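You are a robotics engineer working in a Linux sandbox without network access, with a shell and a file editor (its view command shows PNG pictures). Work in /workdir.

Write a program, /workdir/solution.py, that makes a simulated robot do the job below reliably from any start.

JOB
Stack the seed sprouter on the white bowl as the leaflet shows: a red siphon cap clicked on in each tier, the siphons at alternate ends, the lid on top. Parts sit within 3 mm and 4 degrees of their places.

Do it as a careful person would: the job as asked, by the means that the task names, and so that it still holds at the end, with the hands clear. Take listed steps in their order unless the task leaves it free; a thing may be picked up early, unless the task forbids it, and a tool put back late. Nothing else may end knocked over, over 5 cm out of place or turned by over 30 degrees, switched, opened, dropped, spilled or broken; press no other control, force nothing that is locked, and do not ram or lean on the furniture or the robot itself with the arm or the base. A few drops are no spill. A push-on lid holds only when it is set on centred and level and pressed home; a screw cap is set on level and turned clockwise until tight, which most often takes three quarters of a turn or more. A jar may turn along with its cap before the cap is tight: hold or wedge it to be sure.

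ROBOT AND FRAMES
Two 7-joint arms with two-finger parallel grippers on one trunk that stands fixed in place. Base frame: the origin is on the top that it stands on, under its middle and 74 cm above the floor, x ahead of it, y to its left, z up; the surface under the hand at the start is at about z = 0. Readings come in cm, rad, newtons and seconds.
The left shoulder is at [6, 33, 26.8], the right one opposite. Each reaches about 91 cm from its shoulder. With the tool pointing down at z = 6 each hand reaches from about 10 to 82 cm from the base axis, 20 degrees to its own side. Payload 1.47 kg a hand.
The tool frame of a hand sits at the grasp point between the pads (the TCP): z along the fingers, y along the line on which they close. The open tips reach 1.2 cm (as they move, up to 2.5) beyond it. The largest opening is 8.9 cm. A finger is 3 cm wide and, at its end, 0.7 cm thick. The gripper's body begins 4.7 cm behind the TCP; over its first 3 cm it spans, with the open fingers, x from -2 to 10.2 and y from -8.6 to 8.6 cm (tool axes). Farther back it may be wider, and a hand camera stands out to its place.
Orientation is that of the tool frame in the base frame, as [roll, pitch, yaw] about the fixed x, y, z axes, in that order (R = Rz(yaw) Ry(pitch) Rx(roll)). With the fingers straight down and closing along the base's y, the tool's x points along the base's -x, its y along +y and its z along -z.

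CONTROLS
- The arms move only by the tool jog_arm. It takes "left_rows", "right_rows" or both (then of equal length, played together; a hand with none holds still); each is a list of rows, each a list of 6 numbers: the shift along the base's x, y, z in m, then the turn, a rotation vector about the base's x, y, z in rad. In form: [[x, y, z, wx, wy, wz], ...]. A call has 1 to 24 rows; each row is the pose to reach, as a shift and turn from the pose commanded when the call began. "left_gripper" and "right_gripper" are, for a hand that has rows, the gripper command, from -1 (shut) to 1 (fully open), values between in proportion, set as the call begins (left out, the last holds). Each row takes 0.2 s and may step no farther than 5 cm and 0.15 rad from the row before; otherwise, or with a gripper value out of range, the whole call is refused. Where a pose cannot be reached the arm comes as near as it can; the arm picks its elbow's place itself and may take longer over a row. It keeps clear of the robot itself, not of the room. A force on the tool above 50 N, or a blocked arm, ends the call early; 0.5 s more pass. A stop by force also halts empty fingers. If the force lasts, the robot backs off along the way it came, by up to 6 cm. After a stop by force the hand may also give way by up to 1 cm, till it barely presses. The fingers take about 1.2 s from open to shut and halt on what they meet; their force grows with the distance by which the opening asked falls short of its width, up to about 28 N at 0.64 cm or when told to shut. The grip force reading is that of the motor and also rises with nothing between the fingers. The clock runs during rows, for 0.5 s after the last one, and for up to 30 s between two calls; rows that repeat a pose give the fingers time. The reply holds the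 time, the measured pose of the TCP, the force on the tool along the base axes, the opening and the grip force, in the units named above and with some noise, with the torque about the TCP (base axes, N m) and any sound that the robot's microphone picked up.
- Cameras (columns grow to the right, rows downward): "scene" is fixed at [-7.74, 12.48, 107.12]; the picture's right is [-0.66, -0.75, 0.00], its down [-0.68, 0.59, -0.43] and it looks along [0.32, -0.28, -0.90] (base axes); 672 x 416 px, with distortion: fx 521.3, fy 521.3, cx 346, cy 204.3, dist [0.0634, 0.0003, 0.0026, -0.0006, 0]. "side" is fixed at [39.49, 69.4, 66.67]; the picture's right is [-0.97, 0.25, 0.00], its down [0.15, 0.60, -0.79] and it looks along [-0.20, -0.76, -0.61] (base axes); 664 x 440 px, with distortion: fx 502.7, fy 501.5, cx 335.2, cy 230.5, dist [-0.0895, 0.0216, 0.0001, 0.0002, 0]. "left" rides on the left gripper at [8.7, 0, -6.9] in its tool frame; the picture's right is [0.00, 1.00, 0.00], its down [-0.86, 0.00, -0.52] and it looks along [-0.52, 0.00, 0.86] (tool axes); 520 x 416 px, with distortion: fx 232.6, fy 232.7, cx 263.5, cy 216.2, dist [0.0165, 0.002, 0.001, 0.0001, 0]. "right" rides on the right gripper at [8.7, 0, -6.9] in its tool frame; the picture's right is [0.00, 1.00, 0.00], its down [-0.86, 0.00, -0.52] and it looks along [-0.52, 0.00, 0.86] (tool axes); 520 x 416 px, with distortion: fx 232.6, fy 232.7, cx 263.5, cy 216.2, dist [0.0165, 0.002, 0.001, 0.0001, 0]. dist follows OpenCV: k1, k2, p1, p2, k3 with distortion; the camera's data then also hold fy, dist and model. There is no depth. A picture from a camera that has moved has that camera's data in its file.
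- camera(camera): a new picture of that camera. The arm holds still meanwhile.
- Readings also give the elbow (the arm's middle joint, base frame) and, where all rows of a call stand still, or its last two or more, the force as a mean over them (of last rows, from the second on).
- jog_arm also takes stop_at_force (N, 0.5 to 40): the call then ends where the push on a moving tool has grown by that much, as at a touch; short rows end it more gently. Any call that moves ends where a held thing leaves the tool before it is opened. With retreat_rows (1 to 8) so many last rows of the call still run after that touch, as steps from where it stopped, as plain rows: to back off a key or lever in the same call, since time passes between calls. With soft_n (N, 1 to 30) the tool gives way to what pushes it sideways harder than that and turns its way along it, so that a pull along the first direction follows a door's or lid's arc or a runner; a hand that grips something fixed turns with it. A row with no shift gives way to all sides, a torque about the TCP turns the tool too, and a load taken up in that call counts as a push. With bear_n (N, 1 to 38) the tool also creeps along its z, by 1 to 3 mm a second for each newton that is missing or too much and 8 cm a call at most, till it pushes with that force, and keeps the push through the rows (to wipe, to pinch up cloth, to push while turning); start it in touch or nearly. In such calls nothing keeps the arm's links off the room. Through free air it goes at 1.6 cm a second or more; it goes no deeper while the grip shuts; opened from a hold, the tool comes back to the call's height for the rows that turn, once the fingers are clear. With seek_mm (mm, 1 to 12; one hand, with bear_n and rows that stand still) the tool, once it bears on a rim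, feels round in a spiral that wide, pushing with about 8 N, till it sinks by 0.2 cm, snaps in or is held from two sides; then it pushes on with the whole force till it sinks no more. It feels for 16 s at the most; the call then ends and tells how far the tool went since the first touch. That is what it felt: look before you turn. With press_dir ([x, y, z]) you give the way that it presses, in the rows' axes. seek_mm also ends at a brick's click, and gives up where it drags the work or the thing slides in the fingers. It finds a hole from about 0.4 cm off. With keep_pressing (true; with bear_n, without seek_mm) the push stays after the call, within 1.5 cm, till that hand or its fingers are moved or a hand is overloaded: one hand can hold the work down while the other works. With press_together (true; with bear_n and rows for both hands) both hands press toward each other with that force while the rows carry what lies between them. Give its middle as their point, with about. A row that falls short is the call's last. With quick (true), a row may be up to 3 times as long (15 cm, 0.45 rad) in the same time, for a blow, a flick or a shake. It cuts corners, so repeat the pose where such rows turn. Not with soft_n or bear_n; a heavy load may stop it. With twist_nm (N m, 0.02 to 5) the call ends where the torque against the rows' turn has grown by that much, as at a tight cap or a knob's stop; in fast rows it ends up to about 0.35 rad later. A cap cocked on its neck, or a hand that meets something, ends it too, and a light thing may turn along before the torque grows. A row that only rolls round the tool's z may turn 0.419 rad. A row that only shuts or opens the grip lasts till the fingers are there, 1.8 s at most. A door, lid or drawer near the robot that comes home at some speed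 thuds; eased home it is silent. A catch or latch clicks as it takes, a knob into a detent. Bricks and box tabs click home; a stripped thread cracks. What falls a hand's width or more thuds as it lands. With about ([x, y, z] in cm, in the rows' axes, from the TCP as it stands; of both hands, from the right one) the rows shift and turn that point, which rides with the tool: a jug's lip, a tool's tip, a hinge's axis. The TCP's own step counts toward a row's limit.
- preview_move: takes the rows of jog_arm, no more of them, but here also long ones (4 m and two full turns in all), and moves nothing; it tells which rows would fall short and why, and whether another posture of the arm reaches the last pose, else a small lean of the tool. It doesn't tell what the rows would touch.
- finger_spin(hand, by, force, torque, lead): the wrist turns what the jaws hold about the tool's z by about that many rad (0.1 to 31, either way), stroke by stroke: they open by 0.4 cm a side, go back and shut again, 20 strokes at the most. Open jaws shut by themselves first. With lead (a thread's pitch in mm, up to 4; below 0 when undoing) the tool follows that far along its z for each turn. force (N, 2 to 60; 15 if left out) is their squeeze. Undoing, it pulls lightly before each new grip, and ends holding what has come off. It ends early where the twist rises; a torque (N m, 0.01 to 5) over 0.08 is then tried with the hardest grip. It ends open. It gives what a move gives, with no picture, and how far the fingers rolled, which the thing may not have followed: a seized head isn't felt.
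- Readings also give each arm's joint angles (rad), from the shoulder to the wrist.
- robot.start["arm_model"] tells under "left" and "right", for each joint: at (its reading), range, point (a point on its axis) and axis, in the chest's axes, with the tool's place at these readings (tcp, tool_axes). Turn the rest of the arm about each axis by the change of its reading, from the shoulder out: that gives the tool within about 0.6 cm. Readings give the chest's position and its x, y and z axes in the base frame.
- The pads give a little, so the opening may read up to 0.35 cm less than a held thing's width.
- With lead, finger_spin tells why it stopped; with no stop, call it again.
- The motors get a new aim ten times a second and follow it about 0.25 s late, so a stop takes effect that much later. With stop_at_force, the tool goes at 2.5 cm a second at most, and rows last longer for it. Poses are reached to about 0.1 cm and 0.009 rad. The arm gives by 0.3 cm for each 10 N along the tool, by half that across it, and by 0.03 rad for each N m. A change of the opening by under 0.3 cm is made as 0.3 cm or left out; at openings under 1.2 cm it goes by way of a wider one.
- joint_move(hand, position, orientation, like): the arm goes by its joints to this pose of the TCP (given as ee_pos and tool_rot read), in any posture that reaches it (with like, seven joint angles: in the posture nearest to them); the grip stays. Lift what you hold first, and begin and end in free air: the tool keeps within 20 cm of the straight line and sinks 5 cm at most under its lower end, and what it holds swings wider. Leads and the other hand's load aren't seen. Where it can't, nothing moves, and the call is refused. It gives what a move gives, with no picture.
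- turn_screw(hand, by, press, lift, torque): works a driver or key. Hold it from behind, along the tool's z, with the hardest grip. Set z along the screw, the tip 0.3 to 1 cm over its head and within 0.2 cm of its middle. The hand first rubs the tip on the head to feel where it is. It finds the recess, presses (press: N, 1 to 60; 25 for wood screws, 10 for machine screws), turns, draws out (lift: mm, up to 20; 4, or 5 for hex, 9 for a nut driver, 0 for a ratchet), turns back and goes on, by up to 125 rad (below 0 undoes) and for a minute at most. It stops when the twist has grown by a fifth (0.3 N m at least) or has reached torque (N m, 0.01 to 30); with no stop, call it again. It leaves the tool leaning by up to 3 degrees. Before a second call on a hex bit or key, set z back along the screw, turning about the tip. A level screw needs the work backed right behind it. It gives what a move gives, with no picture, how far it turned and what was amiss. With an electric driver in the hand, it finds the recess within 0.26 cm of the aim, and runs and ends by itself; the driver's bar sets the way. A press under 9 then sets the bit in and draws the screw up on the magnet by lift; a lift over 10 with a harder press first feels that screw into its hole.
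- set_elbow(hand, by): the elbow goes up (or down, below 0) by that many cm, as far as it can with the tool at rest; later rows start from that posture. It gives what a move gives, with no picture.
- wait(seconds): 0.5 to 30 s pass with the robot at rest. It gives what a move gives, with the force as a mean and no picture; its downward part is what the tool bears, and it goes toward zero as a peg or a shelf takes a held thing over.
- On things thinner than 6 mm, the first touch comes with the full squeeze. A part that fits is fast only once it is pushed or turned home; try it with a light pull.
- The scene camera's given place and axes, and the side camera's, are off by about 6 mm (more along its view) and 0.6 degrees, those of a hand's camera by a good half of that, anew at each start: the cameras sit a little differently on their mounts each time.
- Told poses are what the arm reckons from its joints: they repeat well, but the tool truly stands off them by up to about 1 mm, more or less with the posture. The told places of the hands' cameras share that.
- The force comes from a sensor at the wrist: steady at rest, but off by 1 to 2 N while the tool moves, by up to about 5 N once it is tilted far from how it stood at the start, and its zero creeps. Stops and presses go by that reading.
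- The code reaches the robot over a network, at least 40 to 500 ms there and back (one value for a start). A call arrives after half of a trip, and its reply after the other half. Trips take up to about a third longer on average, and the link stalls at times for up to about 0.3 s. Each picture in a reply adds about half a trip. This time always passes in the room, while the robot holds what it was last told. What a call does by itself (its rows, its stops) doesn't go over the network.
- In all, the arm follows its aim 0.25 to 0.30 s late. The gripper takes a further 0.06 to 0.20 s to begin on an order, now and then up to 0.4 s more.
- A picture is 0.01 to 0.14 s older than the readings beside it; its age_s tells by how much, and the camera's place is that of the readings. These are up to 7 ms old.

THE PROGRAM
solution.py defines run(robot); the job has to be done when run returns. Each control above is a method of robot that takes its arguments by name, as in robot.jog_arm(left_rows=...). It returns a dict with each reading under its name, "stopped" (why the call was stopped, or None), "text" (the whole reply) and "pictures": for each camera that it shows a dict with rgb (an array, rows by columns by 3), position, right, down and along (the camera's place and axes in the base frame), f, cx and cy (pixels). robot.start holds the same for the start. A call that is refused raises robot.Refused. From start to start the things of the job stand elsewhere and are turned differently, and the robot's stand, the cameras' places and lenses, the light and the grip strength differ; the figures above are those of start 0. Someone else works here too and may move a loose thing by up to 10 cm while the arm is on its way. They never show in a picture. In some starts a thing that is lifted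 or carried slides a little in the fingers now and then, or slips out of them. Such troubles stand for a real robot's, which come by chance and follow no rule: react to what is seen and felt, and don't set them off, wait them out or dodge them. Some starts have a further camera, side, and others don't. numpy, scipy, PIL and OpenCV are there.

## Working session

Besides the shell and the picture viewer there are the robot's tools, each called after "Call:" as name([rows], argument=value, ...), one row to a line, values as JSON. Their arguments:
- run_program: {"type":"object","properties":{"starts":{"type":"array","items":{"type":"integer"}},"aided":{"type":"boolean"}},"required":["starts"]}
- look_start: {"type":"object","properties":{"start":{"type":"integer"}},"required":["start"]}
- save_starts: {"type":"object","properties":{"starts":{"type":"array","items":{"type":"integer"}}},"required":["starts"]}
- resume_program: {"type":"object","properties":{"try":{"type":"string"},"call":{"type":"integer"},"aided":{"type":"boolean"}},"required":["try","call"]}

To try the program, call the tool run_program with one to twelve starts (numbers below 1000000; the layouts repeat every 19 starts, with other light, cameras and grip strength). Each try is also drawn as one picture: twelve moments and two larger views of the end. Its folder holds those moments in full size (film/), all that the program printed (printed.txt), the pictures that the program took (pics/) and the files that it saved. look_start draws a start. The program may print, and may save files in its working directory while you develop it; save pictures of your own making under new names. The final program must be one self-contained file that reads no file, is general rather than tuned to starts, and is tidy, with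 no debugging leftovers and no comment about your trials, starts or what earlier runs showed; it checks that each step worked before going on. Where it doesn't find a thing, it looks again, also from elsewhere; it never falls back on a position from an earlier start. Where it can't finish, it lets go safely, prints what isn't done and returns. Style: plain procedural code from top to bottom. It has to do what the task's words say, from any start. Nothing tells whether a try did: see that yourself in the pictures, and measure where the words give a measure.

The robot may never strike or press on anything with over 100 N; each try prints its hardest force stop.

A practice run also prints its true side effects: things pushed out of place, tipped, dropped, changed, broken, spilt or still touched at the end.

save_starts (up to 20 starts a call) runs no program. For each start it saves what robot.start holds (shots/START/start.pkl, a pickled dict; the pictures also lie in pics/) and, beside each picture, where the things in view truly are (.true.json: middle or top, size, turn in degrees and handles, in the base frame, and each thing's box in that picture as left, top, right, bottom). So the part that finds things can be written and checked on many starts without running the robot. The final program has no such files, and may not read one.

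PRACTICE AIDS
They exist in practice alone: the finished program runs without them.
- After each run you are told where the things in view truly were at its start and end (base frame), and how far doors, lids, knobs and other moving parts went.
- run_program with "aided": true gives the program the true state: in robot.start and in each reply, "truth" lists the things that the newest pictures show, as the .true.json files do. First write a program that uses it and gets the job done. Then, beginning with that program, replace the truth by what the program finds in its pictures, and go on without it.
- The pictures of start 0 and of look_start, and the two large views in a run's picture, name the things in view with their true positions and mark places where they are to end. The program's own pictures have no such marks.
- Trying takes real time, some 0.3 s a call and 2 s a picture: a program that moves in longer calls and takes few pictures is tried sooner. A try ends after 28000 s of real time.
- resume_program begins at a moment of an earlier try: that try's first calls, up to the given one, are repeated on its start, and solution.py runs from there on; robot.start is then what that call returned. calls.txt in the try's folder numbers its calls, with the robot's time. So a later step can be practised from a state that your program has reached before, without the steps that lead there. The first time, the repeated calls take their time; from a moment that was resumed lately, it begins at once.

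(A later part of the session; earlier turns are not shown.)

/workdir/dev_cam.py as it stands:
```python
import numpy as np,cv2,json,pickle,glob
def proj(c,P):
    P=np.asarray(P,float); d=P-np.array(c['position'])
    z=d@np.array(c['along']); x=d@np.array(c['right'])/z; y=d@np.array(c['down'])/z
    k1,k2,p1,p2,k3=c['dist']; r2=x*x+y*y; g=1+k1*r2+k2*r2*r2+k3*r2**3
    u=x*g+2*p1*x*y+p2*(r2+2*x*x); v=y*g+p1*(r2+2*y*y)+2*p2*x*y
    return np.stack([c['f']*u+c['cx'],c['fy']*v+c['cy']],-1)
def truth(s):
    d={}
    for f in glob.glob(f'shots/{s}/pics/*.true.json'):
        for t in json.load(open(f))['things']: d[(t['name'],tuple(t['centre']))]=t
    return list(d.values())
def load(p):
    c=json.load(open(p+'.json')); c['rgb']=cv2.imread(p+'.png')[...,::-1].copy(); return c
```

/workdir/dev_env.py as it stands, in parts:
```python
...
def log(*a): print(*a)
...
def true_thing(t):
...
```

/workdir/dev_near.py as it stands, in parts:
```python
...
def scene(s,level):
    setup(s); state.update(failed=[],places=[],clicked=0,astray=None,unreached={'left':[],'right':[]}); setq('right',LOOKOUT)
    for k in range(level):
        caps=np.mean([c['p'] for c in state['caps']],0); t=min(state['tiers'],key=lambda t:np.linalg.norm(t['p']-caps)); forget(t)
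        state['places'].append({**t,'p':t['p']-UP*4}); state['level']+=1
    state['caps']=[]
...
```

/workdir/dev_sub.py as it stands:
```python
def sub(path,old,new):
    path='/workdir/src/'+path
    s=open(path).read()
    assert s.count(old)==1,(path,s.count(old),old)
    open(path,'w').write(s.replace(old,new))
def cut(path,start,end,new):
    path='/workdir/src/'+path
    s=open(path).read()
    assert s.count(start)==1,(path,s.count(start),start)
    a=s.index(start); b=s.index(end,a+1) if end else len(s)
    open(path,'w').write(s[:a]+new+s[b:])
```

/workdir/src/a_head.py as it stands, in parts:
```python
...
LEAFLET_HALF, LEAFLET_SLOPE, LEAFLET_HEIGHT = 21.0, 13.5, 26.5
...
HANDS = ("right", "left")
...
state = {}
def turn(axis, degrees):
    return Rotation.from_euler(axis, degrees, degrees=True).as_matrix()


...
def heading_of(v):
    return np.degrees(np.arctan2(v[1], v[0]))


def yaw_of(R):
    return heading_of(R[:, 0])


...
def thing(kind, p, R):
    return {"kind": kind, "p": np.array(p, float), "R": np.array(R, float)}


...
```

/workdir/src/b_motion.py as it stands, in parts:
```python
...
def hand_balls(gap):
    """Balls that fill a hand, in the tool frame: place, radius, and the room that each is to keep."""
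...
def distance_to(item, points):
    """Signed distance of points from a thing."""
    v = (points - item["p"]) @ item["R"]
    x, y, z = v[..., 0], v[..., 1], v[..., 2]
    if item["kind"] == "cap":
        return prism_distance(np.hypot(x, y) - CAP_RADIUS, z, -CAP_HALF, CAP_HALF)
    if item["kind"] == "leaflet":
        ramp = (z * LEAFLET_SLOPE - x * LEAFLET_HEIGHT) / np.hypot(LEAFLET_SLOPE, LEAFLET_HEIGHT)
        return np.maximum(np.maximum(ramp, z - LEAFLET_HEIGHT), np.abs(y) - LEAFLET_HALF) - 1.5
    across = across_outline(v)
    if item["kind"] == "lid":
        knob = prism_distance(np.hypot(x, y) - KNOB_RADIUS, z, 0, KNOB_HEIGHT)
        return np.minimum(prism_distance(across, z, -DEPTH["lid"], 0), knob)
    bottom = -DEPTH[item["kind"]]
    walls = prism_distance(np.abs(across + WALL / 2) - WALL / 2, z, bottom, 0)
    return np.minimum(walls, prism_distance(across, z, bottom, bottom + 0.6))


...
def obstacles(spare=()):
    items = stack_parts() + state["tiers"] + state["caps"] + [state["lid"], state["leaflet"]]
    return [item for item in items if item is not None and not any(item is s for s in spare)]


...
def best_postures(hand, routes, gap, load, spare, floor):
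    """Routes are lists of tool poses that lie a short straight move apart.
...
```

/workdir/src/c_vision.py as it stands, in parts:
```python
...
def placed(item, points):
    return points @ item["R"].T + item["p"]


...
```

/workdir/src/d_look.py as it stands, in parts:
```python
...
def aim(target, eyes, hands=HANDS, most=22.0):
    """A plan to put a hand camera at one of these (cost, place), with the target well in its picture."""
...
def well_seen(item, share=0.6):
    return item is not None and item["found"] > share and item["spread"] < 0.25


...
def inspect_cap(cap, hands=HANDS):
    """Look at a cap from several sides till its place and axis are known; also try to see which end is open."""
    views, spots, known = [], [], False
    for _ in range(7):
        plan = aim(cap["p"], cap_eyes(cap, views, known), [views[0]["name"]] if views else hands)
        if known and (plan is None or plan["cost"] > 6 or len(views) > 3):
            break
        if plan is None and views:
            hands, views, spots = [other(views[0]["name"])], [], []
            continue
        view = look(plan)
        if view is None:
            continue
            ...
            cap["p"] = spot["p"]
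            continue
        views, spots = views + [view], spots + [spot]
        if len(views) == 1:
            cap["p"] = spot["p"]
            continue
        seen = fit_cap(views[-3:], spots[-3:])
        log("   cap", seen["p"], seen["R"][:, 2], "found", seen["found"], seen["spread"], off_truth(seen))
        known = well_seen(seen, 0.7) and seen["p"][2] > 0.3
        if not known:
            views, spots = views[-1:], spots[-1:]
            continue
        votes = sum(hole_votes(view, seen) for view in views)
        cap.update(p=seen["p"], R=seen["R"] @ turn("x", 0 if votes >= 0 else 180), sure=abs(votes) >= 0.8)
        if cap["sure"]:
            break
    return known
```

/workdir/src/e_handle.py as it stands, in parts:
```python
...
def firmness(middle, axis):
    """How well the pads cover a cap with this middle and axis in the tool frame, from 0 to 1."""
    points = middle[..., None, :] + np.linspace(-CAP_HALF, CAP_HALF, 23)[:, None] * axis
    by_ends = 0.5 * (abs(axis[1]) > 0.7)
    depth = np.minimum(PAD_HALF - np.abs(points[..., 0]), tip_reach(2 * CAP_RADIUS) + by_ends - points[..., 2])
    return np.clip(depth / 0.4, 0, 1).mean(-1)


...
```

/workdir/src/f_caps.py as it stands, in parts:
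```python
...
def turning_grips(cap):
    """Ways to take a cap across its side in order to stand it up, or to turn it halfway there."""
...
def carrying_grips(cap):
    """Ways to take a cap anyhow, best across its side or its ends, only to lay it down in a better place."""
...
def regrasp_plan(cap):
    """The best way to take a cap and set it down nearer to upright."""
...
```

```bash
cd /workdir && cat dev_env.py dev_sum.py dev_log.sh; ls runs | tail -30; grep -h "leaflet" runs/025_*/log.txt runs/026_*/log.txt | head -30; ls runs/026_start120; cat runs/026_start120/printed.txt | head -40
```

```text
import sys,pickle,time,glob,json
import numpy as np
from dev_cam import truth
np.set_printoptions(precision=2,suppress=True,linewidth=200,legacy="1.25")
def log(*a): print(*a)
def off_truth(i): return ''
for f in sorted(glob.glob('/workdir/src/[a-z]_*.py')): exec(compile(open(f).read(),f,'exec'))
def true_thing(t):
    c=np.array(t['centre'],float); R=turn('z',t['yaw']); n=t['name']
    if n=='drip bowl': return thing('bowl',c+UP*2.4,R)
    if n=='sprouting tier': return thing('tier',c+UP*2,R)
    if n=='sprouter lid': return thing('lid',c-UP*0.55,R)
    if n=='siphon cap': return thing('cap',c,R@turn('y',t['tilt']))
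    if 'leaflet' in n:
        R=turn('z',t['yaw']+90); return thing('leaflet',c*[1,1,0]-R[:,0]*9.65,R)
    return thing(n,c,R)
def set_truth(ts):
    T=[true_thing(t) for t in ts]; g=lambda k:[t for t in T if t['kind']==k]
    b=g('siphon board')[0]['p']
    state.update(bowl=g('bowl')[0],level=0,tiers=g('tier'),caps=g('cap'),lid=g('lid')[0],leaflet=g('leaflet')[0],front=b[0]+37.3,side=b[1]-35,load={'left':None,'right':None})
def setup(s):
    st=pickle.load(open(f'/workdir/shots/{s}/start.pkl','rb')); state['read']=dict(st); set_truth(truth(s)); return st
import sys,glob,re
for d in sorted(glob.glob('/workdir/runs/%s*'%sys.argv[1])):
    out=[]
    try: L=open(d+'/log.txt').read().splitlines()
    except OSError: continue
    for l in L:
        if re.search(r'STEP \w+ [1-9]|STOPPED|LEANT|REFUSED|NO PATH|OFF POSTURE',l): out.append(re.sub(r'\s+',' ',l)[:90])
    print(d.split('/')[-1],'; '.join(out))
#!/bin/bash
# usage: dev_log.sh rundir [from] [to]
grep -v -e "cap fits" -e "   press " -e " dot side" -e "   bowl " -e " spigot " $(ls runs/$1*/log.txt runs/$1*/printed.txt 2>/dev/null | head -1) | sed -e 's/array(//g' -e 's/  */ /g' -e 's/\(\.[0-9][0-9]\)[0-9]*/\1/g' | cut -c1-${W:-200} | awk -v a=${2:-0} -v b=${3:-99999} '{n=substr($1,2)+0; if (n>=a && n<=b) print}'
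024_start66
024_start67
024_start68
024_start69
024_start70
024_start71
025_start100
025_start101
025_start102
025_start103
025_start104
025_start105
025_start106
025_start107
025_start108
025_start109
025_start110
025_start111
026_start112
026_start113
026_start114
026_start115
026_start116
026_start117
026_start118
026_start119
026_start120
026_start121
026_start122
026_start123
[16 20s] leaflet 0.93 [53.  1.  0.] 0.0
[13 16s] leaflet 0.91 [53.  0.  0.] -3.0
[13 16s] leaflet 0.94 [53.  1.  0.] -1.0
[12 18s] leaflet 0.89 [41.5 12.5  0. ] -2.0
[13 18s] leaflet 0.88 [51.5 -9.   0. ] 1.0
[17 24s] leaflet 0.9 [41.5  7.   0. ] 2.0
[13 18s] leaflet 0.85 [40. 21.  0.] 0.0
[13 16s] leaflet 0.85 [47.5  0.5  0. ] -1.0
[13 15s] leaflet 0.93 [53.  0.  0.] 3.0
[12 15s] leaflet 0.91 [46.5 -4.   0. ] -1.0
[13 16s] leaflet 0.92 [48.5  3.5  0. ] 1.0
[10 13s] leaflet 0.95 [52.5 -1.   0. ] 1.0
[13 16s] leaflet 0.92 [48.   5.5  0. ] -1.0
[17 21s] leaflet 0.85 [43. 10.  0.] 1.0
[9 14s] leaflet 0.87 [42.5 -9.   0. ] -2.0
[17 22s] leaflet 0.95 [48.  2.  0.] 2.0
[13 18s] leaflet 0.91 [52.5 -8.   0. ] 2.0
[14 18s] leaflet 0.93 [53.  -2.5  0. ] 0.0
[12 16s] leaflet 0.89 [53. 14.  0.] -1.0
[13 16s] leaflet 0.93 [53.5  1.   0. ] 1.0
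[13 17s] leaflet 0.91 [52.5 -0.5  0. ] -2.0
[12 17s] leaflet 0.82 [53.5  1.   0. ] -3.0
[12 16s] leaflet 0.89 [41.5 13.   0. ] -1.0
[14 19s] leaflet 0.88 [51.5 -8.5  0. ] 1.0
calls.txt
film
film.png
log.txt
pics
printed.txt
solution.py
tape.pkl
Not done: the cap of tier 3, the lid.
cpu 38.9
```

```bash
cd /workdir && cat > dev_leaf2.py <<'E'
from dev_env import *
import re
# leaflet detection against the truth of the same layout (mod 19)
for d in sorted(glob.glob('runs/02[456]_*')):
    s=int(d.split('start')[1])
    try: L=[l for l in open(d+'/log.txt') if ' leaflet ' in l][0]
    except Exception as e: continue
    v=[float(x) for x in re.findall(r'-?\d+\.?\d*',L.split('leaflet')[1])]
    t=[x for x in truth(s%19) if 'leaflet' in x['name']][0]; T=true_thing(t)
    f=thing('leaflet',v[1:4],turn('z',v[4]))
    ends=placed(T,np.array([[0,-21,0],[0,21,0.]])); e=(ends-f['p'])@f['R']
    print(s,s%19,T['p'][:2],round(yaw_of(T['R']),1),'true corners in found frame',e[:,:2].ravel(), t.get('size'))
E
python dev_leaf2.py; cat dev_cam.py | head -30
```

```text
64 7 [53.05  0.7 ] 0.0 true corners in found frame [ -0.07 -21.8   -0.8   20.19] [42.0, 19.3, 26.5]
65 8 [41.36 12.04] -2.0 true corners in found frame [ -0.49 -21.96   0.24  20.03] [42.0, 19.3, 26.5]
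66 9 [51.66 -8.54] 2.0 true corners in found frame [ -1.08 -21.     0.39  20.97] [42.0, 19.3, 26.5]
67 10 [41.76  6.49] 3.0 true corners in found frame [  0.26 -21.02   0.26  20.98] [42.0, 19.3, 26.5]
68 11 [40.05 21.4 ] 0.0 true corners in found frame [  0.05 -21.6    0.05  20.4 ] [42.0, 19.3, 26.5]
69 12 [46.75  0.1 ] 0.0 true corners in found frame [  0.11 -20.9   -0.62  21.09] [42.0, 19.3, 26.5]
70 13 [52.76 -0.01] 3.0 true corners in found frame [ -0.24 -20.99  -0.24  21.01] [42.0, 19.3, 26.5]
71 14 [46.35 -4.6 ] 0.0 true corners in found frame [ -0.51 -20.59   0.22  21.4 ] [42.0, 19.3, 26.5]
100 5 [53.55  1.17] -1.0 true corners in found frame [  0.18 -20.83   0.92  21.17] [42.0, 19.3, 26.5]
101 6 [52.56 -0.19] -3.0 true corners in found frame [ -0.43 -21.22  -0.43  20.78] [42.0, 19.3, 26.5]
102 7 [53.05  0.7 ] 0.0 true corners in found frame [  0.42 -21.3   -0.31  20.7 ] [42.0, 19.3, 26.5]
103 8 [41.36 12.04] -2.0 true corners in found frame [ -0.13 -21.47  -0.13  20.53] [42.0, 19.3, 26.5]
104 9 [51.66 -8.54] 2.0 true corners in found frame [  0.53 -20.54  -0.2   21.46] [42.0, 19.3, 26.5]
105 10 [41.76  6.49] 3.0 true corners in found frame [  0.61 -21.51  -0.12  20.48] [42.0, 19.3, 26.5]
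106 11 [40.05 21.4 ] 0.0 true corners in found frame [  0.05 -20.6    0.05  21.4 ] [42.0, 19.3, 26.5]
107 12 [46.75  0.1 ] 0.0 true corners in found frame [ -0.38 -21.41  -1.11  20.58] [42.0, 19.3, 26.5]
108 13 [52.76 -0.01] 3.0 true corners in found frame [ -0.24 -20.99  -0.24  21.01] [42.0, 19.3, 26.5]
109 14 [46.35 -4.6 ] 0.0 true corners in found frame [  0.23 -21.6   -0.51  20.39] [42.0, 19.3, 26.5]
110 15 [48.15  3.43] 1.0 true corners in found frame [ -0.35 -21.06  -0.35  20.94] [42.0, 19.3, 26.5]
111 16 [52.25 -0.8 ] 0.0 true corners in found frame [ -0.61 -20.79   0.12  21.2 ] [42.0, 19.3, 26.5]
112 17 [47.85  4.8 ] 0.0 true corners in found frame [  0.23 -21.7   -0.5   20.29] [42.0, 19.3, 26.5]
113 18 [42.95  9.9 ] 0.0 true corners in found frame [ -0.42 -21.1    0.31  20.9 ] [42.0, 19.3, 26.5]
114 0 [42.26 -9.49] -3.0 true corners in found frame [ -0.59 -21.5    0.15  20.49] [42.0, 19.3, 26.5]
115 1 [48.16  2.16] 2.0 true corners in found frame [  0.16 -20.84   0.16  21.16] [42.0, 19.3, 26.5]
116 2 [52.36 -8.34] 2.0 true corners in found frame [ -0.16 -21.33  -0.16  20.67] [42.0, 19.3, 26.5]
117 3 [53.15 -2.1 ] 0.0 true corners in found frame [  0.15 -20.6    0.15  21.4 ] [42.0, 19.3, 26.5]
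118 4 [52.86 13.44] -2.0 true corners in found frame [ -0.5  -21.56   0.23  20.43] [42.0, 19.3, 26.5]
119 5 [53.55  1.17] -1.0 true corners in found frame [ -0.68 -20.82   0.79  21.15] [42.0, 19.3, 26.5]
120 6 [52.56 -0.19] -3.0 true corners in found frame [ -0.31 -20.69   0.42  21.3 ] [42.0, 19.3, 26.5]
121 7 [53.05  0.7 ] 0.0 true corners in found frame [  0.67 -21.29  -1.53  20.65] [42.0, 19.3, 26.5]
122 8 [41.36 12.04] -2.0 true corners in found frame [ -0.49 -21.96   0.24  20.03] [42.0, 19.3, 26.5]
123 9 [51.66 -8.54] 2.0 true corners in found frame [  0.52 -21.04  -0.21  20.96] [42.0, 19.3, 26.5]
import numpy as np,cv2,json,pickle,glob
def proj(c,P):
    P=np.asarray(P,float); d=P-np.array(c['position'])
    z=d@np.array(c['along']); x=d@np.array(c['right'])/z; y=d@np.array(c['down'])/z
    k1,k2,p1,p2,k3=c['dist']; r2=x*x+y*y; g=1+k1*r2+k2*r2*r2+k3*r2**3
    u=x*g+2*p1*x*y+p2*(r2+2*x*x); v=y*g+p1*(r2+2*y*y)+2*p2*x*y
    return np.stack([c['f']*u+c['cx'],c['fy']*v+c['cy']],-1)
def truth(s):
    d={}
    for f in glob.glob(f'shots/{s}/pics/*.true.json'):
        for t in json.load(open(f))['things']: d[(t['name'],tuple(t['centre']))]=t
    return list(d.values())
def load(p):
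    c=json.load(open(p+'.json')); c['rgb']=cv2.imread(p+'.png')[...,::-1].copy(); return c
```

```bash
cd /workdir && python - <<'E'
from dev_sub import *
sub('b_motion.py',"""        return np.maximum(np.maximum(ramp, z - LEAFLET_HEIGHT), np.abs(y) - LEAFLET_HALF) - 1.5
""","""        margin = np.clip(0.2 + z / 7, 0.2, 1.5)
        return np.maximum(np.maximum(ramp, z - LEAFLET_HEIGHT), np.abs(y) - LEAFLET_HALF) - margin
""")
E
(timeout 550 python dev_near.py front 1 20 > /tmp/front.txt &) ; timeout 550 python dev_near.py side 1 20; sleep 5; cat /tmp/front.txt
```

```text
8 level 2 [43.28 34.08] normal 88 angle 0 gap 0.0 left cost 21.3 lean -15 firm 0.21 across 0.50 1.0s
15 level 1 [ 52.96 -20.09] normal -89 angle 0 gap 1.5 right cost 4.2 lean 60 firm 0.39 across 0.00 0.8s
8 level 3 [44.22 -9.93] normal -92 angle 90 gap 0.0 NONE 0.9s
4 level 1 [55.86 35.23] normal 88 angle 88 gap 0.0 NONE 0.9s
5 level 2 [55.22 22.99] normal 89 angle -90 gap 0.0 left cost 20.5 lean -15 firm 0.37 across 0.87 0.9s
11 level 2 [44.95 45.05] normal 90 angle 4 gap 1.5 left cost 18.4 lean 60 firm 0.34 across 0.00 0.9s
6 level 1 [ 58.13 -24.37] normal -93 angle -23 gap 1.5 right cost 17.1 lean 60 firm 0.34 across 0.26 0.8s
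9 level 3 [56.86 15.01] normal 92 angle 90 gap 1.5 left cost 14.1 lean -30 firm 0.75 across 1.00 1.0s
16 level 1 [53.78 22.8 ] normal 90 angle 0 gap 1.5 left cost 17.3 lean 30 firm 0.27 across 0.26 0.8s
16 level 1 [ 54.44 -22.65] normal -90 angle 90 gap 0.0 NONE 0.7s
18 level 1 [ 48.06 -11.95] normal -90 angle 90 gap 0.0 NONE 0.8s
9 level 2 [54.26 13.91] normal 92 angle 53 gap 0.0 NONE 0.8s
18 level 3 [ 48.23 -12.2 ] normal -90 angle 0 gap 0.0 NONE 0.9s
15 level 1 [ 55.15 -18.84] normal -89 angle -34 gap 0.0 NONE 0.7s
14 level 1 [46.4  17.25] normal 90 angle 90 gap 0.0 right cost 18.5 lean 30 firm 0.25 across 0.50 0.8s
12 level 3 [ 52.55 -22.  ] normal -90 angle 0 gap 0.0 NONE 0.9s
1 level 3 [ 53.27 -19.52] normal -88 angle -90 gap 0.0 NONE 0.9s
4 level 1 [54.14 -8.88] normal -92 angle -63 gap 0.0 NONE 0.8s
1 level 2 [ 52.59 -20.29] normal -88 angle 76 gap 0.5 NONE 0.8s
6 level 1 [ 54.34 -22.55] normal -93 angle -10 gap 0.0 NONE 0.7s
side 8 of 20
8 level 2 [39.67 31.03] normal 178 angle -90 gap 1.5 right cost 11.4 lean -15 firm 1.00 across 1.00 1.1s
5 level 3 [50.89 -2.6 ] normal 179 angle 0 gap 1.5 left cost 14.1 lean 0 firm 1.00 across 0.50 1.1s
15 level 1 [46.84 15.52] normal -179 angle -0 gap 0.0 right cost 13.8 lean 30 firm 0.28 across 0.00 0.6s
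17 level 1 [46.64 -5.18] normal -180 angle -68 gap 0.0 left cost 14.2 lean -15 firm 0.85 across 1.00 0.5s
14 level 3 [44.99  4.84] normal -180 angle -25 gap 0.0 right cost 13.7 lean -30 firm 0.27 across 0.26 0.7s
8 level 2 [38.44 -4.01] normal 178 angle 90 gap 1.5 right cost 9.9 lean -15 firm 1.00 across 1.00 1.1s
8 level 1 [38.51 13.34] normal 178 angle 41 gap 1.5 right cost 13.1 lean 0 firm 1.00 across 0.26 0.8s
4 level 2 [49.63  3.47] normal 178 angle 46 gap 1.5 right cost 9.2 lean 15 firm 0.79 across 0.00 1.0s
1 level 1 [46.09 15.52] normal -178 angle -0 gap 0.5 right cost 13.9 lean 30 firm 0.28 across 0.00 0.7s
6 level 1 [ 50.54 -17.69] normal 177 angle 0 gap 0.0 left cost 4.3 lean -30 firm 0.20 across 0.00 0.8s
11 level 1 [37.25  0.7 ] normal -180 angle 58 gap 1.5 left cost 3.5 lean 60 firm 0.39 across 0.00 0.9s
8 level 1 [40.46 17.92] normal 178 angle -0 gap 0.0 right cost 13.0 lean 30 firm 0.28 across 0.00 0.4s
6 level 3 [51.05 -3.37] normal 177 angle 53 gap 0.0 right cost 16.1 lean -15 firm 0.99 across 0.97 0.6s
18 level 3 [40.11 26.09] normal -180 angle 22 gap 1.5 right cost 4.0 lean -30 firm 0.20 across 0.00 1.0s
16 level 3 [ 49.9  -19.17] normal -180 angle -90 gap 1.5 left cost 10.2 lean -15 firm 1.00 across 1.00 1.0s
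0 level 3 [ 39.95 -22.89] normal 177 angle -1 gap 0.5 left cost 5.2 lean -30 firm 0.20 across 0.00 0.9s
11 level 1 [38.66 26.99] normal -180 angle 34 gap 0.0 right cost 18.5 lean -15 firm 0.64 across 0.50 0.5s
16 level 3 [49.65  4.75] normal -180 angle 0 gap 1.5 right cost 13.7 lean 0 firm 1.00 across 0.50 1.0s
14 level 3 [ 43.75 -15.38] normal -180 angle -0 gap 1.5 left cost 9.1 lean -15 firm 0.79 across 0.00 1.0s
3 level 3 [ 51.26 -17.7 ] normal -180 angle 34 gap 0.5 left cost 3.7 lean 60 firm 0.39 across 0.00 1.0s
front 20 of 20
```

```bash
cd /workdir && W=170 ./dev_log.sh 026_start120 | grep -n -e "   cap " -e "cap plan" -e STEP -e survey | tail -40; echo; W=170 ./dev_log.sh 026_start123 | grep -e "   cap " -e "cap plan" -e STEP -e survey -e "stack " | tail -20
```

```text
78:[267 415s] STEP fit_siphon 2 level 2
80:[276 429s] cap plan None
82:[286 442s] survey ('lid', [ 38.8, -41.9, 1.8]), 0.98) ('tier', [33.2, 30.1, 4.9]), 0.83) ('tier', [ 38.8, -41.5, 4.9]), 0.67) ('tier', [33.6, -1.1, 4.9]), 0.43) ('tier', 
83:[286 442s] STEP fit_siphon 3 level 2
85:[295 456s] cap plan ('right', 2.99, 60, [-0.1 , -0. , 2.65]), [ 0.87, 0. , -0.5 ]), [-0.52, -0.39, 0.01, 2.82, 0.05, 1.23, 0.06]))
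94:[327 512s] cap plan ('right', 0.78, None, [0. , 0. , 2.3]), [ 0., 0., -1.]), [ 0.32, -0.19, -0. , 2.66, -0. , 0.67, -0.99]))
108:[374 580s] STEP stack_tier 0 level 2
120:[409 634s] STEP fit_siphon 0 level 3
124:[415 642s] cap plan None
126:[424 654s] survey ('lid', [ 38.8, -41.5, 1.8]), 0.98) ('tier', [ 38.8, -41.1, 4.9]), 0.66) ('tier', [33.6, -1.1, 4.9]), 0.43) ('tier', [ 6. , -32.7, 4.9]), 0.39) ('tier',
127:[424 654s] STEP fit_siphon 1 level 3
133:[448 691s] cap plan None
135:[458 704s] survey ('lid', [ 38.8, -41.9, 1.8]), 0.98) ('tier', [ 38.8, -41.5, 4.9]), 0.66) ('tier', [33.6, -1.1, 4.9]), 0.43) ('tier', [ 6. , -32.7, 4.9]), 0.38) ('tier',
136:[458 704s] STEP fit_siphon 2 level 3
140:[472 726s] cap plan None
142:[482 739s] survey ('lid', [ 38.8, -41.9, 1.8]), 0.98) ('tier', [ 38.8, -41.5, 4.9]), 0.67) ('tier', [33.6, -1.1, 4.9]), 0.42) ('tier', [ 6. , -32.7, 4.9]), 0.38) ('tier',
143:[482 739s] STEP fit_siphon 3 level 3
151:[554 850s] survey ('lid', [ 38.8, -41.9, 1.8]), 0.97) ('tier', [ 38.8, -41.9, 4.9]), 0.59) ('tier', [33.6, -1.1, 4.9]), 0.43) ('tier', [ 6. , -32.7, 4.9]), 0.38) ('tier',
152:[554 850s] STEP fit_siphon 4 level 3
154:[563 866s] cap plan None
156:[573 879s] survey ('lid', [ 38.8, -41.9, 1.8]), 0.98) ('tier', [ 38.8, -41.5, 4.9]), 0.67) ('tier', [33.2, -1.1, 4.9]), 0.43) ('tier', [ 6. , -32.7, 4.9]), 0.38) ('tier',
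157:[573 879s] STEP fit_siphon 5 level 3
165:[617 944s] survey ('lid', [ 38.8, -41.9, 1.8]), 0.98) ('tier', [ 38.8, -41.5, 4.9]), 0.67) ('tier', [33.6, -1.1, 4.9]), 0.43) ('tier', [ 6. , -32.7, 4.9]), 0.38) ('tier',
166:[617 944s] STEP fit_siphon 6 level 3
174:[661 1009s] survey ('lid', [ 38.8, -41.9, 1.8]), 0.98) ('tier', [ 38.8, -41.5, 4.9]), 0.67) ('tier', [33.6, -1.1, 4.9]), 0.43) ('tier', [ 6. , -32.7, 4.9]), 0.38) ('tier'
175:[661 1009s] STEP fit_siphon 7 level 3
177:[670 1023s] cap plan None
179:[708 1084s] survey ('lid', [ 38.8, -41.9, 1.8]), 0.97) ('tier', [ 38.8, -41.9, 4.9]), 0.6) ('tier', [33.6, -1.1, 4.9]), 0.42) ('tier', [ 6. , -32.7, 4.9]), 0.38) ('tier',
180:[708 1084s] STEP fit_siphon 8 level 3
184:[720 1104s] cap plan None
186:[730 1117s] survey ('lid', [ 38.8, -41.9, 1.8]), 0.98) ('tier', [ 38.8, -41.5, 4.9]), 0.66) ('tier', [33.6, -1.1, 4.9]), 0.43) ('tier', [ 6. , -32.7, 4.9]), 0.39) ('tier'
187:[730 1117s] STEP fit_siphon 9 level 3
194:[764 1170s] cap plan None
196:[774 1183s] survey ('lid', [ 38.8, -41.9, 1.8]), 0.98) ('tier', [ 38.8, -41.5, 4.9]), 0.67) ('tier', [33.6, -1.1, 4.9]), 0.43) ('tier', [ 6. , -32.7, 4.9]), 0.38) ('tier'
197:[774 1183s] STEP fit_siphon 10 level 3
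200:[783 1196s] cap plan None
202:[793 1209s] survey ('lid', [ 38.8, -41.9, 1.8]), 0.98) ('tier', [ 38.8, -41.5, 4.9]), 0.67) ('tier', [33.2, -1.1, 4.9]), 0.43) ('tier', [ 6. , -32.7, 4.9]), 0.4) ('tier',
203:[793 1209s] STEP fit_siphon 11 level 3
208:[812 1238s] cap plan None
210:[850 1297s] survey ('lid', [ 38.8, -41.9, 1.8]), 0.97) ('tier', [ 38.8, -41.9, 4.9]), 0.59) ('tier', [33.6, -1.1, 4.9]), 0.43) ('tier', [ 6. , -32.7, 4.9]), 0.38) ('tier'

[701 1122s] STEP fit_siphon 7 level 3
[710 1143s] cap plan None
[713 1148s] stack [32.96 -4.83 14.93] -54.11 shift [ 0.01 0.01 -0.02] found 0.99 0.02 tilt 0.03 
[747 1202s] survey ('lid', [ 38. , -40.3, 1.8]), 0.99) ('tier', [ 37.6, -40.7, 4.9]), 0.59) ('tier', [33.2, -2.7, 4.9]), 0.42) ('tier', [ 55.2, -23.9, 4.9]), 0.37) ('tier
[747 1202s] STEP fit_siphon 8 level 3
[759 1224s] cap plan None
[764 1232s] stack [32.95 -4.83 14.93] -54.03 shift [-0.01 -0. -0.01] found 0.99 0.02 tilt 0.02 
[770 1240s] survey ('lid', [ 37.6, -40.3, 1.8]), 0.98) ('tier', [ 37.6, -39.9, 4.9]), 0.66) ('tier', [33.2, -2.7, 4.9]), 0.43) ('tier', [ 54.8, -24.3, 4.9]), 0.38) ('tier
[770 1240s] STEP fit_siphon 9 level 3
[783 1263s] cap plan None
[788 1271s] stack [32.97 -4.82 14.93] -54.04 shift [0.02 0. 0.01] found 1.0 0.02 tilt 0.01 
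[794 1278s] survey ('lid', [ 38. , -40.3, 1.8]), 0.99) ('tier', [ 38. , -39.9, 4.9]), 0.67) ('tier', [33.2, -2.3, 4.9]), 0.43) ('tier', [ 55.2, -24.3, 4.9]), 0.38) ('tier
[794 1278s] STEP fit_siphon 10 level 3
[825 1330s] cap plan None
[830 1337s] stack [32.99 -4.86 14.93] -54.07 shift [ 0.02 -0.04 -0.01] found 1.0 0.02 tilt 0.03 
[836 1344s] survey ('lid', [ 38. , -40.3, 1.8]), 0.98) ('tier', [ 38. , -39.9, 4.9]), 0.67) ('tier', [33.6, -2.7, 4.9]), 0.42) ('tier', [ 55.2, -24.3, 4.9]), 0.38) ('tier
[836 1344s] STEP fit_siphon 11 level 3
[848 1366s] cap plan None
[853 1374s] stack [32.96 -4.85 14.97] -54.11 shift [-0.03 0.01 0.04] found 0.99 0.02 tilt 0.02 
[887 1427s] survey ('lid', [ 38. , -40.3, 1.8]), 0.99) ('tier', [ 37.6, -40.7, 4.9]), 0.58) ('tier', [33.2, -2.7, 4.9]), 0.42) ('tier', [ 55.2, -23.9, 4.9]), 0.37) ('tier
```

```bash
cd /workdir && W=170 ./dev_log.sh 026_start120 400 860 | grep -e "   cap " | head -30; echo; W=170 ./dev_log.sh 026_start123 500 900| grep -e "   cap " | tail -12
```

```text
(no output)
```

```bash
cd /workdir && W=170 ./dev_log.sh 026_start120 400 860 | grep -e "] cap \[" | head -30; echo; W=170 ./dev_log.sh 026_start123 500 900| grep -e "] cap \[" | tail -12
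```

```text
[415 642s] cap [ 58.98 -24.17 0.96] [-0.96 0.1 0.27] found 0.77 0.09 
[433 668s] cap [ 59.06 -24.14 0.84] [ 0.99 -0.15 0. ] found 0.6 0.07 
[438 676s] cap [ 59.07 -24.11 0.78] [ 0.99 -0.16 0. ] found 0.62 0.07 
[443 683s] cap [ 59.02 -24.1 0.82] [ 0.99 -0.14 0. ] found 0.7 0.06 
[448 691s] cap [ 59.08 -24.09 0.84] [ 0.9 -0.3 0.32] found 0.77 0.06 
[467 717s] cap [ 59.04 -24.13 0.84] [ 0.99 -0.16 0. ] found 0.68 0.08 
[472 726s] cap [ 59.1 -24.09 0.74] [ 0.99 -0.16 0. ] found 0.75 0.06 
[491 753s] cap [ 59.04 -24.14 0.82] [ 0.99 -0.14 0. ] found 0.67 0.07 
[496 760s] cap [ 59.07 -24.12 0.75] [ 0.99 -0.15 0. ] found 0.66 0.07 
[501 768s] cap [ 59.13 -24.1 0.87] [ 0.88 -0.28 0.38] found 0.7 0.06 
[506 776s] cap [ 59.08 -24.11 0.83] [ 0.99 -0.12 0. ] found 0.67 0.07 
[511 784s] cap [ 59.06 -24.11 0.8 ] [ 0.99 -0.12 0. ] found 0.68 0.07 
[516 791s] cap [ 59.07 -24.11 0.79] [ 0.99 -0.12 0. ] found 0.68 0.07 
[563 866s] cap [ 59.06 -24.05 0.71] [ 0.98 -0.2 0. ] found 0.72 0.07 
[582 892s] cap [ 59.07 -24.14 0.77] [ 0.99 -0.14 0. ] found 0.6 0.07 
[587 901s] cap [ 59.05 -24.12 0.83] [ 0.99 -0.11 0. ] found 0.7 0.06 
[592 909s] cap [ 59.04 -24.14 0.8 ] [ 1. -0.09 0. ] found 0.66 0.07 
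[597 916s] cap [ 59.07 -24.09 0.69] [ 0.99 -0.12 0. ] found 0.69 0.07 
[602 924s] cap [ 59.05 -24.06 0.79] [ 0.99 -0.14 0. ] found 0.7 0.07 
[607 932s] cap [ 59.04 -24.11 0.83] [ 0.99 -0.13 0. ] found 0.68 0.07 
[626 958s] cap [ 59.04 -24.11 0.71] [ 0.99 -0.11 0. ] found 0.62 0.07 
[631 966s] cap [ 59.01 -24.13 0.78] [ 1. -0.1 0. ] found 0.61 0.07 
[636 973s] cap [ 59.02 -24.1 0.8 ] [ 0.99 -0.12 0. ] found 0.61 0.07 
[641 981s] cap [ 59.01 -24.06 0.76] [ 0.99 -0.13 0. ] found 0.69 0.07 
[646 989s] cap [ 59.04 -24.08 0.81] [ 0.99 -0.12 0. ] found 0.67 0.07 
[651 997s] cap [ 59.05 -24.15 0.76] [ 0.99 -0.16 0. ] found 0.64 0.06 
[670 1023s] cap [ 59.08 -24.09 0.77] [ 0.99 -0.13 0. ] found 0.71 0.07 
[717 1099s] cap [ 58.99 -24. 0.62] [-0.95 0.07 0.29] found 0.78 0.08 
[720 1104s] cap [ 59.08 -24.02 0.65] [-0.98 0.18 0. ] found 0.75 0.06 
[739 1131s] cap [ 59.03 -24.11 0.78] [ 0.99 -0.13 0. ] found 0.64 0.07 

[756 1221s] cap [29.01 -9.97 0.99] [-0.86 -0.51 0. ] found 0.8 0.07 
[759 1224s] cap [29.04 -9.93 0.96] [0.86 0.51 0. ] found 0.71 0.06 
[780 1260s] cap [29. -9.98 0.97] [-0.86 -0.52 0. ] found 0.83 0.06 
[783 1263s] cap [29.05 -9.93 0.95] [0.86 0.52 0. ] found 0.72 0.06 
[804 1298s] cap [29.03 -9.93 0.86] [-0.85 -0.52 0. ] found 0.76 0.07 
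[807 1302s] cap [29.05 -9.92 0.89] [0.87 0.5 0. ] found 0.67 0.05 
[812 1310s] cap [29.07 -9.89 0.86] [0.87 0.5 0. ] found 0.69 0.05 
[816 1316s] cap [29.07 -9.86 0.82] [0.87 0.5 0. ] found 0.69 0.05 
[821 1323s] cap [29.1 -9.86 0.78] [0.88 0.47 0. ] found 0.7 0.05 
[825 1330s] cap [29.1 -9.93 0.88] [0.88 0.47 0. ] found 0.77 0.05 
[845 1363s] cap [29.03 -9.95 0.92] [-0.86 -0.51 0. ] found 0.88 0.07 
[848 1366s] cap [29.04 -9.94 0.95] [0.86 0.51 0. ] found 0.77 0.05 
```

```bash
cd /workdir && python - <<'E'
from dev_sub import *
sub('d_look.py',"""    for _ in range(7):
        plan = aim(cap["p"], cap_eyes""","""    for looks in range(7):
        plan = aim(cap["p"], cap_eyes""")
sub('d_look.py',"""known = well_seen(seen, 0.7) and""","""known = well_seen(seen, 0.7 if looks < 3 else 0.55) and""")
E
cat > /tmp/t.py <<'E'
from dev_near import *
for s,p,ax,leaf in ((6,(59.05,-24.1,.85),(0.99,-0.14),((52.5,-0.5),-2)),(9,(29.04,-9.93,.9),(0.86,0.51),None)):
  for flip in (0,180):
    scene(s,3)
    if leaf: state['leaflet']=thing('leaflet',[*leaf[0],0],turn('z',leaf[1]))
    print(state['bowl']['p'],yaw_of(state['bowl']['R']))
    cap=thing('cap',p,turn('z',heading_of(ax)+flip)@turn('y',90)); cap['sure']=True; state['caps']=[cap]
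    pl=regrasp_plan(cap)
    if pl:
        R=pl['route'][0][1]; print(s,'%s cost %.1f lean %.0f firm %.2f across %.2f'%(pl['hand'],pl['cost'],np.degrees(np.arctan2(R[2,0],-R[2,2])),firmness(pl['load']['p'],pl['load']['R'][:,2]),abs(pl['load']['R'][1,2])),pl['load']['p'])
    else: print(s,'NONE')
E
PYTHONPATH=. python /tmp/t.py; (timeout 560 python dev_plan.py 0 1 2 3 4 5 6 7 8 9 > /tmp/p1.txt &); timeout 560 python dev_plan.py 10 11 12 13 14 15 16 17 18; sleep 20; cat /tmp/p1.txt
```

```text
10 Tr0.3(1,1 z11 L11) | C0:Dl1.3(2,1 z14 L22) | Tr1.1(2,1 z14 L15) | C90:Lr[-30>-30]9.1(2,1 z8 L16) Sr[-30>60]3.0(2,2 z9 L33) Dr0.6(3,1 z17 L19) | Tr0.3(1,1 z18 L31) | C90:Lr[-40>-40e]13.4(2,1 z9 L23) Sr[-30>60]2.6(1,2 z9 L3) Dr0.6(3,2 z21 L23) | Lidr0.6(1,1 z27 L46) 6s
11 Tr0.5(2,1 z11 L16) | C90:Lr[0>0]7.0(1,1 z7 L10) Sr[-30>60]2.1(1,2 z9 L29) Dr0.6(2,1 z14 L17) | Tr0.3(1,1 z14 L27) | C0:Dl1.2(2,1 z17 L25) | Tl0.2(1,2 z17 L42) | C90:Lr[-30>-30]11.7(1,1 z8 L26) Sr[60>-30]1.8(2,2 z14 L14) Dr0.3(1,2 z21 L23) | Lidr0.8(1,1 z27 L40) 6s
12 Tr0.3(1,1 z11 L26) | C0:Dl1.1(1,1 z14 L23) | Tl0.3(1,2 z14 L28) | C0:Dl0.3(1,1 z17 L30) | Tl0.2(1,1 z17 L30) | C121:Ll[-15>-15e]11.4(1,1 z7 L20) Ll[30>-1]7.1(2,2 z9 L3) Sl[-40>50]3.2(2,2 z9 L16) Dl0.6(2,2 z21 L25) | Lidl0.5(1,1 z27 L44) 6s
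13 Tr0.9(1,1 z11 L21) | C0:Dr0.7(1,1 z14 L22) | Tr0.7(1,1 z14 L21) | C90:Lr[0>0]7.6(1,1 z8 L14) Sl[60>-30]2.6(1,2 z14 L24) Dl0.4(2,1 z17 L21) | Tl0.2(1,1 z17 L37) | C90:Sl[-30>60]4.0(2,2 z14 L34) Dl0.5(2,1 z21 L23) | Lidl0.5(1,1 z28 L49) 6s
14 Tr0.4(1,1 z11 L29) | C90:Sr[-30>60]2.9(2,2 z12 L18) Dr0.8(2,1 z14 L21) | Tr0.4(1,1 z15 L26) | C0:Dl1.5(2,1 z17 L26) | Tl0.4(1,1 z17 L33) | C90:Sr[-30>60]3.9(1,2 z16 L31) Dr0.8(2,1 z21 L25) | Lidr0.5(1,1 z27 L41) 4s
15 Tr0.6(1,1 z11 L16) | C90:Sr[60>-30]2.6(2,2 z9 L14) Dr0.3(1,1 z14 L18) | Tr0.2(1,2 z14 L33) | C90:Ll[0>0]8.3(2,1 z7 L11) Sr[60>-30]2.9(2,2 z9 L6) Dr0.3(1,1 z17 L19) | Tl1.9(1,2 z17 L42) | C90:Ll[15>15]9.6(2,1 z7 L19) Sr[60>-30]2.9(2,2 z9 L33) Dr0.4(2,2 z21 L23) | Lidr0.4(1,1 z27 L40) 8s
16 Tr0.9(1,1 z11 L17) | C90:Lr[-15>-15]8.8(1,1 z8 L13) Sr[-40>50]2.6(1,2 z11 L9) Dr0.6(2,1 z14 L18) | Tr0.3(1,1 z14 L28) | C0:Dl1.3(1,1 z17 L30) | Tl0.3(1,2 z17 L38) | C90:Sr[-30>60]4.2(1,2 z8 L16) Dr0.6(2,2 z21 L23) | Lidr0.5(1,1 z27 L46) 5s
17 Tr0.8(1,1 z11 L17) | C90:Lr[0>0]7.6(1,1 z7 L13) Sr[-30>60]2.5(1,2 z9 L6) Dr0.7(2,2 z14 L25) | Tr0.3(1,2 z14 L34) | C0:Dl1.2(2,1 z17 L28) | Tl0.6(1,2 z17 L45) | C90:Ll[-30>-30]11.2(1,1 z8 L23) Sl[50>-40]2.7(3,4 z9 L19) Dl0.4(2,1 z21 L22) | Lidr1.0(1,1 z27 L36) 7s
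18 Tr0.3(1,1 z11 L13) | C90:Sl[-30>60]5.1(1,6 z18 L31) Dl0.6(2,1 z14 L25) | Tr1.3(3,1 z15 L27) | C0:Dl2.1(2,1 z18 L34) | Tl0.9(1,1 z17 L35) | C90:Lr[-30>-30]10.7(1,2 z9 L22) Sl[-30>60]3.4(2,4 z9 L21) Dl0.7(2,1 z21 L28) | Lidl0.5(1,1 z27 L43) 5s
tier 27 [14.04 17.32 17.32 18.03] [27.82 33.86 39.33 45.44] [1.  1.5 2.  2. ]
capR 31 [ 8.89  9.31 13.92 18.12] [17.52 23.42 31.16 34.22] [2. 2. 2. 6.]
cap 27 [17.32 20.72 20.72 20.72] [23.05 25.2  28.74 33.72] [1. 1. 2. 2.]
lid 9 [26.72 26.81 27.48 28.14] [42.63 46.26 47.   49.19] [1. 1. 1. 1.]
0 Tl1.1(2,1 z11 L18) | C0:Sl[-30>-30]2.4(1,1 z8 L16) Dl0.3(1,1 z14 L22) | Tl0.5(1,2 z14 L27) | C90:Sl[-40>50]3.6(1,3 z12 L22) Dl0.5(2,1 z17 L22) | Tl0.3(1,1 z17 L38) | C90:Lr[-30>-30e]12.0(1,1 z8 L16) Sr[60>-30]2.5(2,2 z9 L31) Dl1.2(2,1 z21 L25) | Lidr1.0(2,2 z27 L50) 6s
1 Tr0.7(1,1 z11 L16) | C90:Lr[0>0]7.8(1,1 z7 L12) Sl[50>-40]3.7(2,2 z14 L24) Dl0.4(2,1 z14 L18) | Tl0.6(1,2 z14 L32) | C0:Dl0.3(1,1 z17 L26) | Tl0.8(1,2 z17 L37) | C90:Sl[50>-40]3.1(1,2 z11 L21) Dl0.4(2,1 z21 L25) | Lidr1.1(1,1 z27 L41) 5s
2 Tr0.2(1,1 z11 L22) | C90:Sr[-40>50]3.0(2,2 z9 L14) Dr0.6(2,1 z14 L17) | Tr0.3(1,2 z14 L39) | C90:Lr[-15>-15]8.6(1,1 z8 L15) Sl[50>-40]3.8(2,1 z8 L1) Dl0.4(2,1 z17 L23) | Tl0.2(1,1 z17 L30) | C180:Ll[50>-40]12.4(2,3 z11 L29) Sr[-30>60]4.1(1,2 z12 L9) Dr1.1(2,2 z21 L23) | Lidr0.4(1,2 z27 L47) 8s
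3 Tr0.9(1,1 z11 L18) | C90:Lr[0>0]8.4(1,1 z7 L11) Sr[60>-30]2.5(2,4 z9 L18) Dr0.6(1,1 z14 L17) | Tr0.1(1,1 z14 L28) | C0:Dl1.1(1,1 z17 L29) | Tl0.1(1,1 z17 L37) | C90:Sr[-40>50]5.4(1,3 z10 L27) Dr0.8(2,2 z21 L23) | Lidr0.5(1,1 z27 L35) 5s
4 Tr0.3(1,1 z11 L21) | C90:Sl[-30>60]3.0(1,2 z9 L16) Dl0.7(2,1 z14 L23) | Tl0.1(1,2 z14 L27) | C90:Sl[-30>60]2.5(1,2 z11 L18) Dl0.7(2,2 z17 L33) | Tl0.3(1,2 z17 L43) | C180:Ll[-30>60]9.7(1,2 z11 L23) Sl[-30>60]1.7(3,2 z14 L23) Dl1.2(2,1 z21 L22) | Lidl0.5(1,1 z28 L43) 7s
5 Tr0.4(1,1 z11 L27) | C0:Dr0.3(1,1 z14 L24) | Tr0.2(1,1 z14 L16) | C90:Sl[-30>60]3.7(1,4 z9 L14) Dl0.7(2,1 z17 L19) | Tl0.8(1,2 z17 L39) | C90:Sl[-30>60]3.4(2,2 z14 L32) Dl0.7(2,1 z21 L21) | Lidr0.9(1,1 z27 L42) 4s
6 Tr0.4(1,1 z11 L28) | C90:Sr[-30>60]2.7(2,2 z8 L16) Dr0.6(2,1 z14 L19) | Tr0.3(1,1 z14 L22) | C90:Sr[-30>60]2.7(2,3 z9 L19) Dr0.6(2,1 z17 L20) | Tr0.2(1,1 z17 L33) | C90:Sr[-30>60]3.5(1,2 z11 L30) Dr0.6(2,2 z21 L24) | Lidr0.4(1,1 z27 L48) 5s
7 Tr0.5(1,1 z11 L17) | C90:Lr[0>0]8.4(2,1 z7 L12) Sr[60>-30]2.6(2,2 z11 L9) Dr0.4(1,1 z14 L17) | Tr0.3(1,2 z14 L28) | C0:Dl1.3(1,1 z17 L26) | Tl0.8(1,1 z17 L31) | C90:Sr[-30>60]4.3(1,2 z9 L25) Dr0.5(2,2 z21 L23) | Lidr0.4(1,1 z27 L46) 5s
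8 Tr0.4(2,1 z11 L14) | C90:Lr[0>0]7.9(1,1 z7 L12) Sr[60>-30]3.0(3,2 z9 L17) Dr0.4(1,1 z14 L22) | Tr0.6(1,1 z14 L19) | C0:Dl1.1(2,1 z17 L30) | Tl1.2(1,1 z17 L41) | C90:Sl[60>-30]4.9(2,2 z14 L33) Dl0.4(2,1 z21 L25) | Lidl0.5(1,1 z27 L47) 5s
9 Tr0.4(1,1 z11 L28) | C90:Sr[-40>50]3.2(2,2 z12 L19) Dr0.4(2,1 z14 L23) | Tr0.6(1,1 z14 L24) | C90:Sr[-30>60]2.8(2,3 z9 L34) Dr0.6(2,1 z17 L20) | Tr0.7(1,1 z19 L37) | C90:Ll[-15>-15]10.3(2,1 z7 L25) Sl[50>-40]3.1(3,4 z9 L19) Dl0.5(2,1 z21 L26) | Lidr0.9(1,1 z27 L41) 6s
tier 30 [13.93 17.32 17.32 19.09] [27.89 36.1  38.85 42.86] [1.   1.75 2.   2.  ]
capR 34 [ 9.   11.43 13.23 14.21] [18.49 24.89 30.41 33.56] [2. 2. 3. 4.]
cap 30 [17.32 20.72 20.72 20.72] [22.87 25.08 26.71 33.05] [1. 1. 2. 2.]
lid 10 [26.72 26.72 26.94 27.66] [44.74 47.16 47.9  50.33] [1. 1. 2. 2.]Traceback (most recent call last):
  File "/tmp/t.py", line 1, in <module>
    from dev_near import *
  File "/workdir/dev_near.py", line 1, in <module>
    from dev_plan import *
  File "/workdir/dev_plan.py", line 1, in <module>
    from dev_env import *
  File "/workdir/dev_env.py", line 3, in <module>
    from dev_cam import truth
  File "/workdir/dev_cam.py", line 1, in <module>
    import numpy as np,cv2,json,pickle,glob
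ModuleNotFoundError: No module named 'cv2'
```

```bash
cd /workdir && PYTHONPATH=.:$PYTHONPATH python /tmp/t.py
```

```text
[33.2 -3.4  4.8] -72.0
6 right cost 15.6 lean -30 firm 0.38 across 1.00 [-0.52  0.    2.85]
[33.2 -3.4  4.8] -72.0
6 right cost 15.6 lean -30 firm 0.38 across 1.00 [-0.52  0.    2.85]
[33.  -4.8  4.8] -53.99999999999999
9 NONE
[33.  -4.8  4.8] -53.99999999999999
9 NONE
```

```bash
cd /workdir && cat > /tmp/t.py <<'E'
from dev_near import *
scene(9,3)
cap=thing('cap',(29.04,-9.93,.9),turn('z',heading_of((0.86,0.51)))@turn('y',90)); cap['sure']=True; state['caps']=[cap]
opts=[o for o in turning_grips(cap)+carrying_grips(cap) if o['cost']<np.inf]
print(len(opts))
hb=hand_balls(3.5)
good=[]
for o in opts:
    m=9
    for p,R in o['route']:
        C=p+hb[:,:3]@R.T
        m=min([m]+[(distance_to(it,C)-hb[:,3]-hb[:,4]).min() for it in obstacles([cap])])
    o['m']=m
for o in sorted(opts,key=lambda o:-o['m'])[:25]:
    R=o['route'][0][1]
    cs=[best_postures(h,[o['route']],3.5,None,[cap],-0.5)[0][0] for h in HANDS]
    print('m %.2f cost %.1f yaw %.0f lean %.0f firm %.2f across %.2f'%(o['m'],o['cost'],heading_of(R[:,0]),np.degrees(np.arctan2(R[2,0],-R[2,2])),firmness(o['load']['p'],o['load']['R'][:,2]),abs(o['load']['R'][1,2])),o['load']['p'],cs)
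E
PYTHONPATH=.:$PYTHONPATH python /tmp/t.py
```

```text
81
m 0.44 cost 10.6 yaw 31 lean 60 firm 0.22 across 0.00 [-0.45  0.    2.86] [inf, inf]
m 0.28 cost 12.7 yaw 46 lean 60 firm 0.21 across 0.26 [-0.45 -0.    2.86] [inf, inf]
m 0.20 cost 10.5 yaw 31 lean 50 firm 0.20 across 0.00 [-0.31  0.    2.83] [inf, inf]
m 0.14 cost 7.0 yaw 31 lean 60 firm 0.34 across 0.00 [-0.6 -0.   2.6] [inf, inf]
m 0.12 cost 10.3 yaw -149 lean -40 firm 0.17 across 0.00 [ 0.02 -0.    2.79] [inf, inf]
m 0.10 cost 10.1 yaw -149 lean -30 firm 0.15 across 0.00 [-0.26  0.    2.7 ] [inf, inf]
m 0.05 cost 12.5 yaw 46 lean 50 firm 0.19 across 0.26 [-0.31  0.    2.83] [inf, inf]
m -0.02 cost 9.0 yaw 46 lean 60 firm 0.34 across 0.26 [-0.6 -0.   2.6] [inf, inf]
m -0.03 cost 12.3 yaw -134 lean -40 firm 0.16 across 0.26 [0.02 0.   2.79] [inf, inf]
m -0.09 cost 12.7 yaw 16 lean 60 firm 0.21 across 0.26 [-0.45 -0.    2.86] [inf, inf]
m -0.09 cost 10.4 yaw 31 lean 45 firm 0.19 across 0.00 [-0.19  0.    2.81] [inf, inf]
m -0.10 cost 6.8 yaw 31 lean 50 firm 0.31 across 0.00 [-0.5 -0.   2.6] [inf, inf]
m -0.10 cost 12.4 yaw 46 lean 45 firm 0.17 across 0.26 [-0.19  0.    2.81] [inf, inf]
m -0.17 cost 6.5 yaw -149 lean -40 firm 0.30 across 0.00 [ 0.25 -0.    2.6 ] [inf, inf]
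m -0.20 cost 6.3 yaw -149 lean -30 firm 0.28 across 0.00 [0.   0.   2.55] [inf, inf]
m -0.23 cost 14.2 yaw 61 lean 60 firm 0.18 across 0.50 [-0.45 -0.    2.86] [inf, inf]
m -0.25 cost 8.8 yaw 46 lean 50 firm 0.31 across 0.26 [-0.5  0.   2.6] [inf, inf]
m -0.38 cost 6.6 yaw 31 lean 45 firm 0.31 across 0.00 [-0.4 -0.   2.6] [inf, inf]
m -0.45 cost 14.8 yaw 76 lean 60 firm 0.27 across 0.71 [-0.3  -0.    3.12] [inf, inf]
m -1.25 cost 15.0 yaw -104 lean -15 firm 0.22 across 0.71 [-1.74 -0.    2.62] [inf, inf]
m -1.27 cost 15.0 yaw 76 lean 15 firm 0.22 across 0.71 [ 1.74 -0.    2.62] [inf, inf]
m -1.31 cost 10.4 yaw -149 lean -15 firm 0.24 across 0.00 [-1.16  0.    2.46] [inf, inf]
m -1.34 cost 9.0 yaw 31 lean 15 firm 0.49 across 0.00 [ 0.58 -0.    2.31] [inf, inf]
m -1.36 cost 11.0 yaw 46 lean 15 firm 0.49 across 0.26 [ 0.58 -0.    2.31] [inf, inf]
m -1.37 cost 12.4 yaw -134 lean -15 firm 0.23 across 0.26 [-1.16 -0.    2.46] [inf, inf]
```

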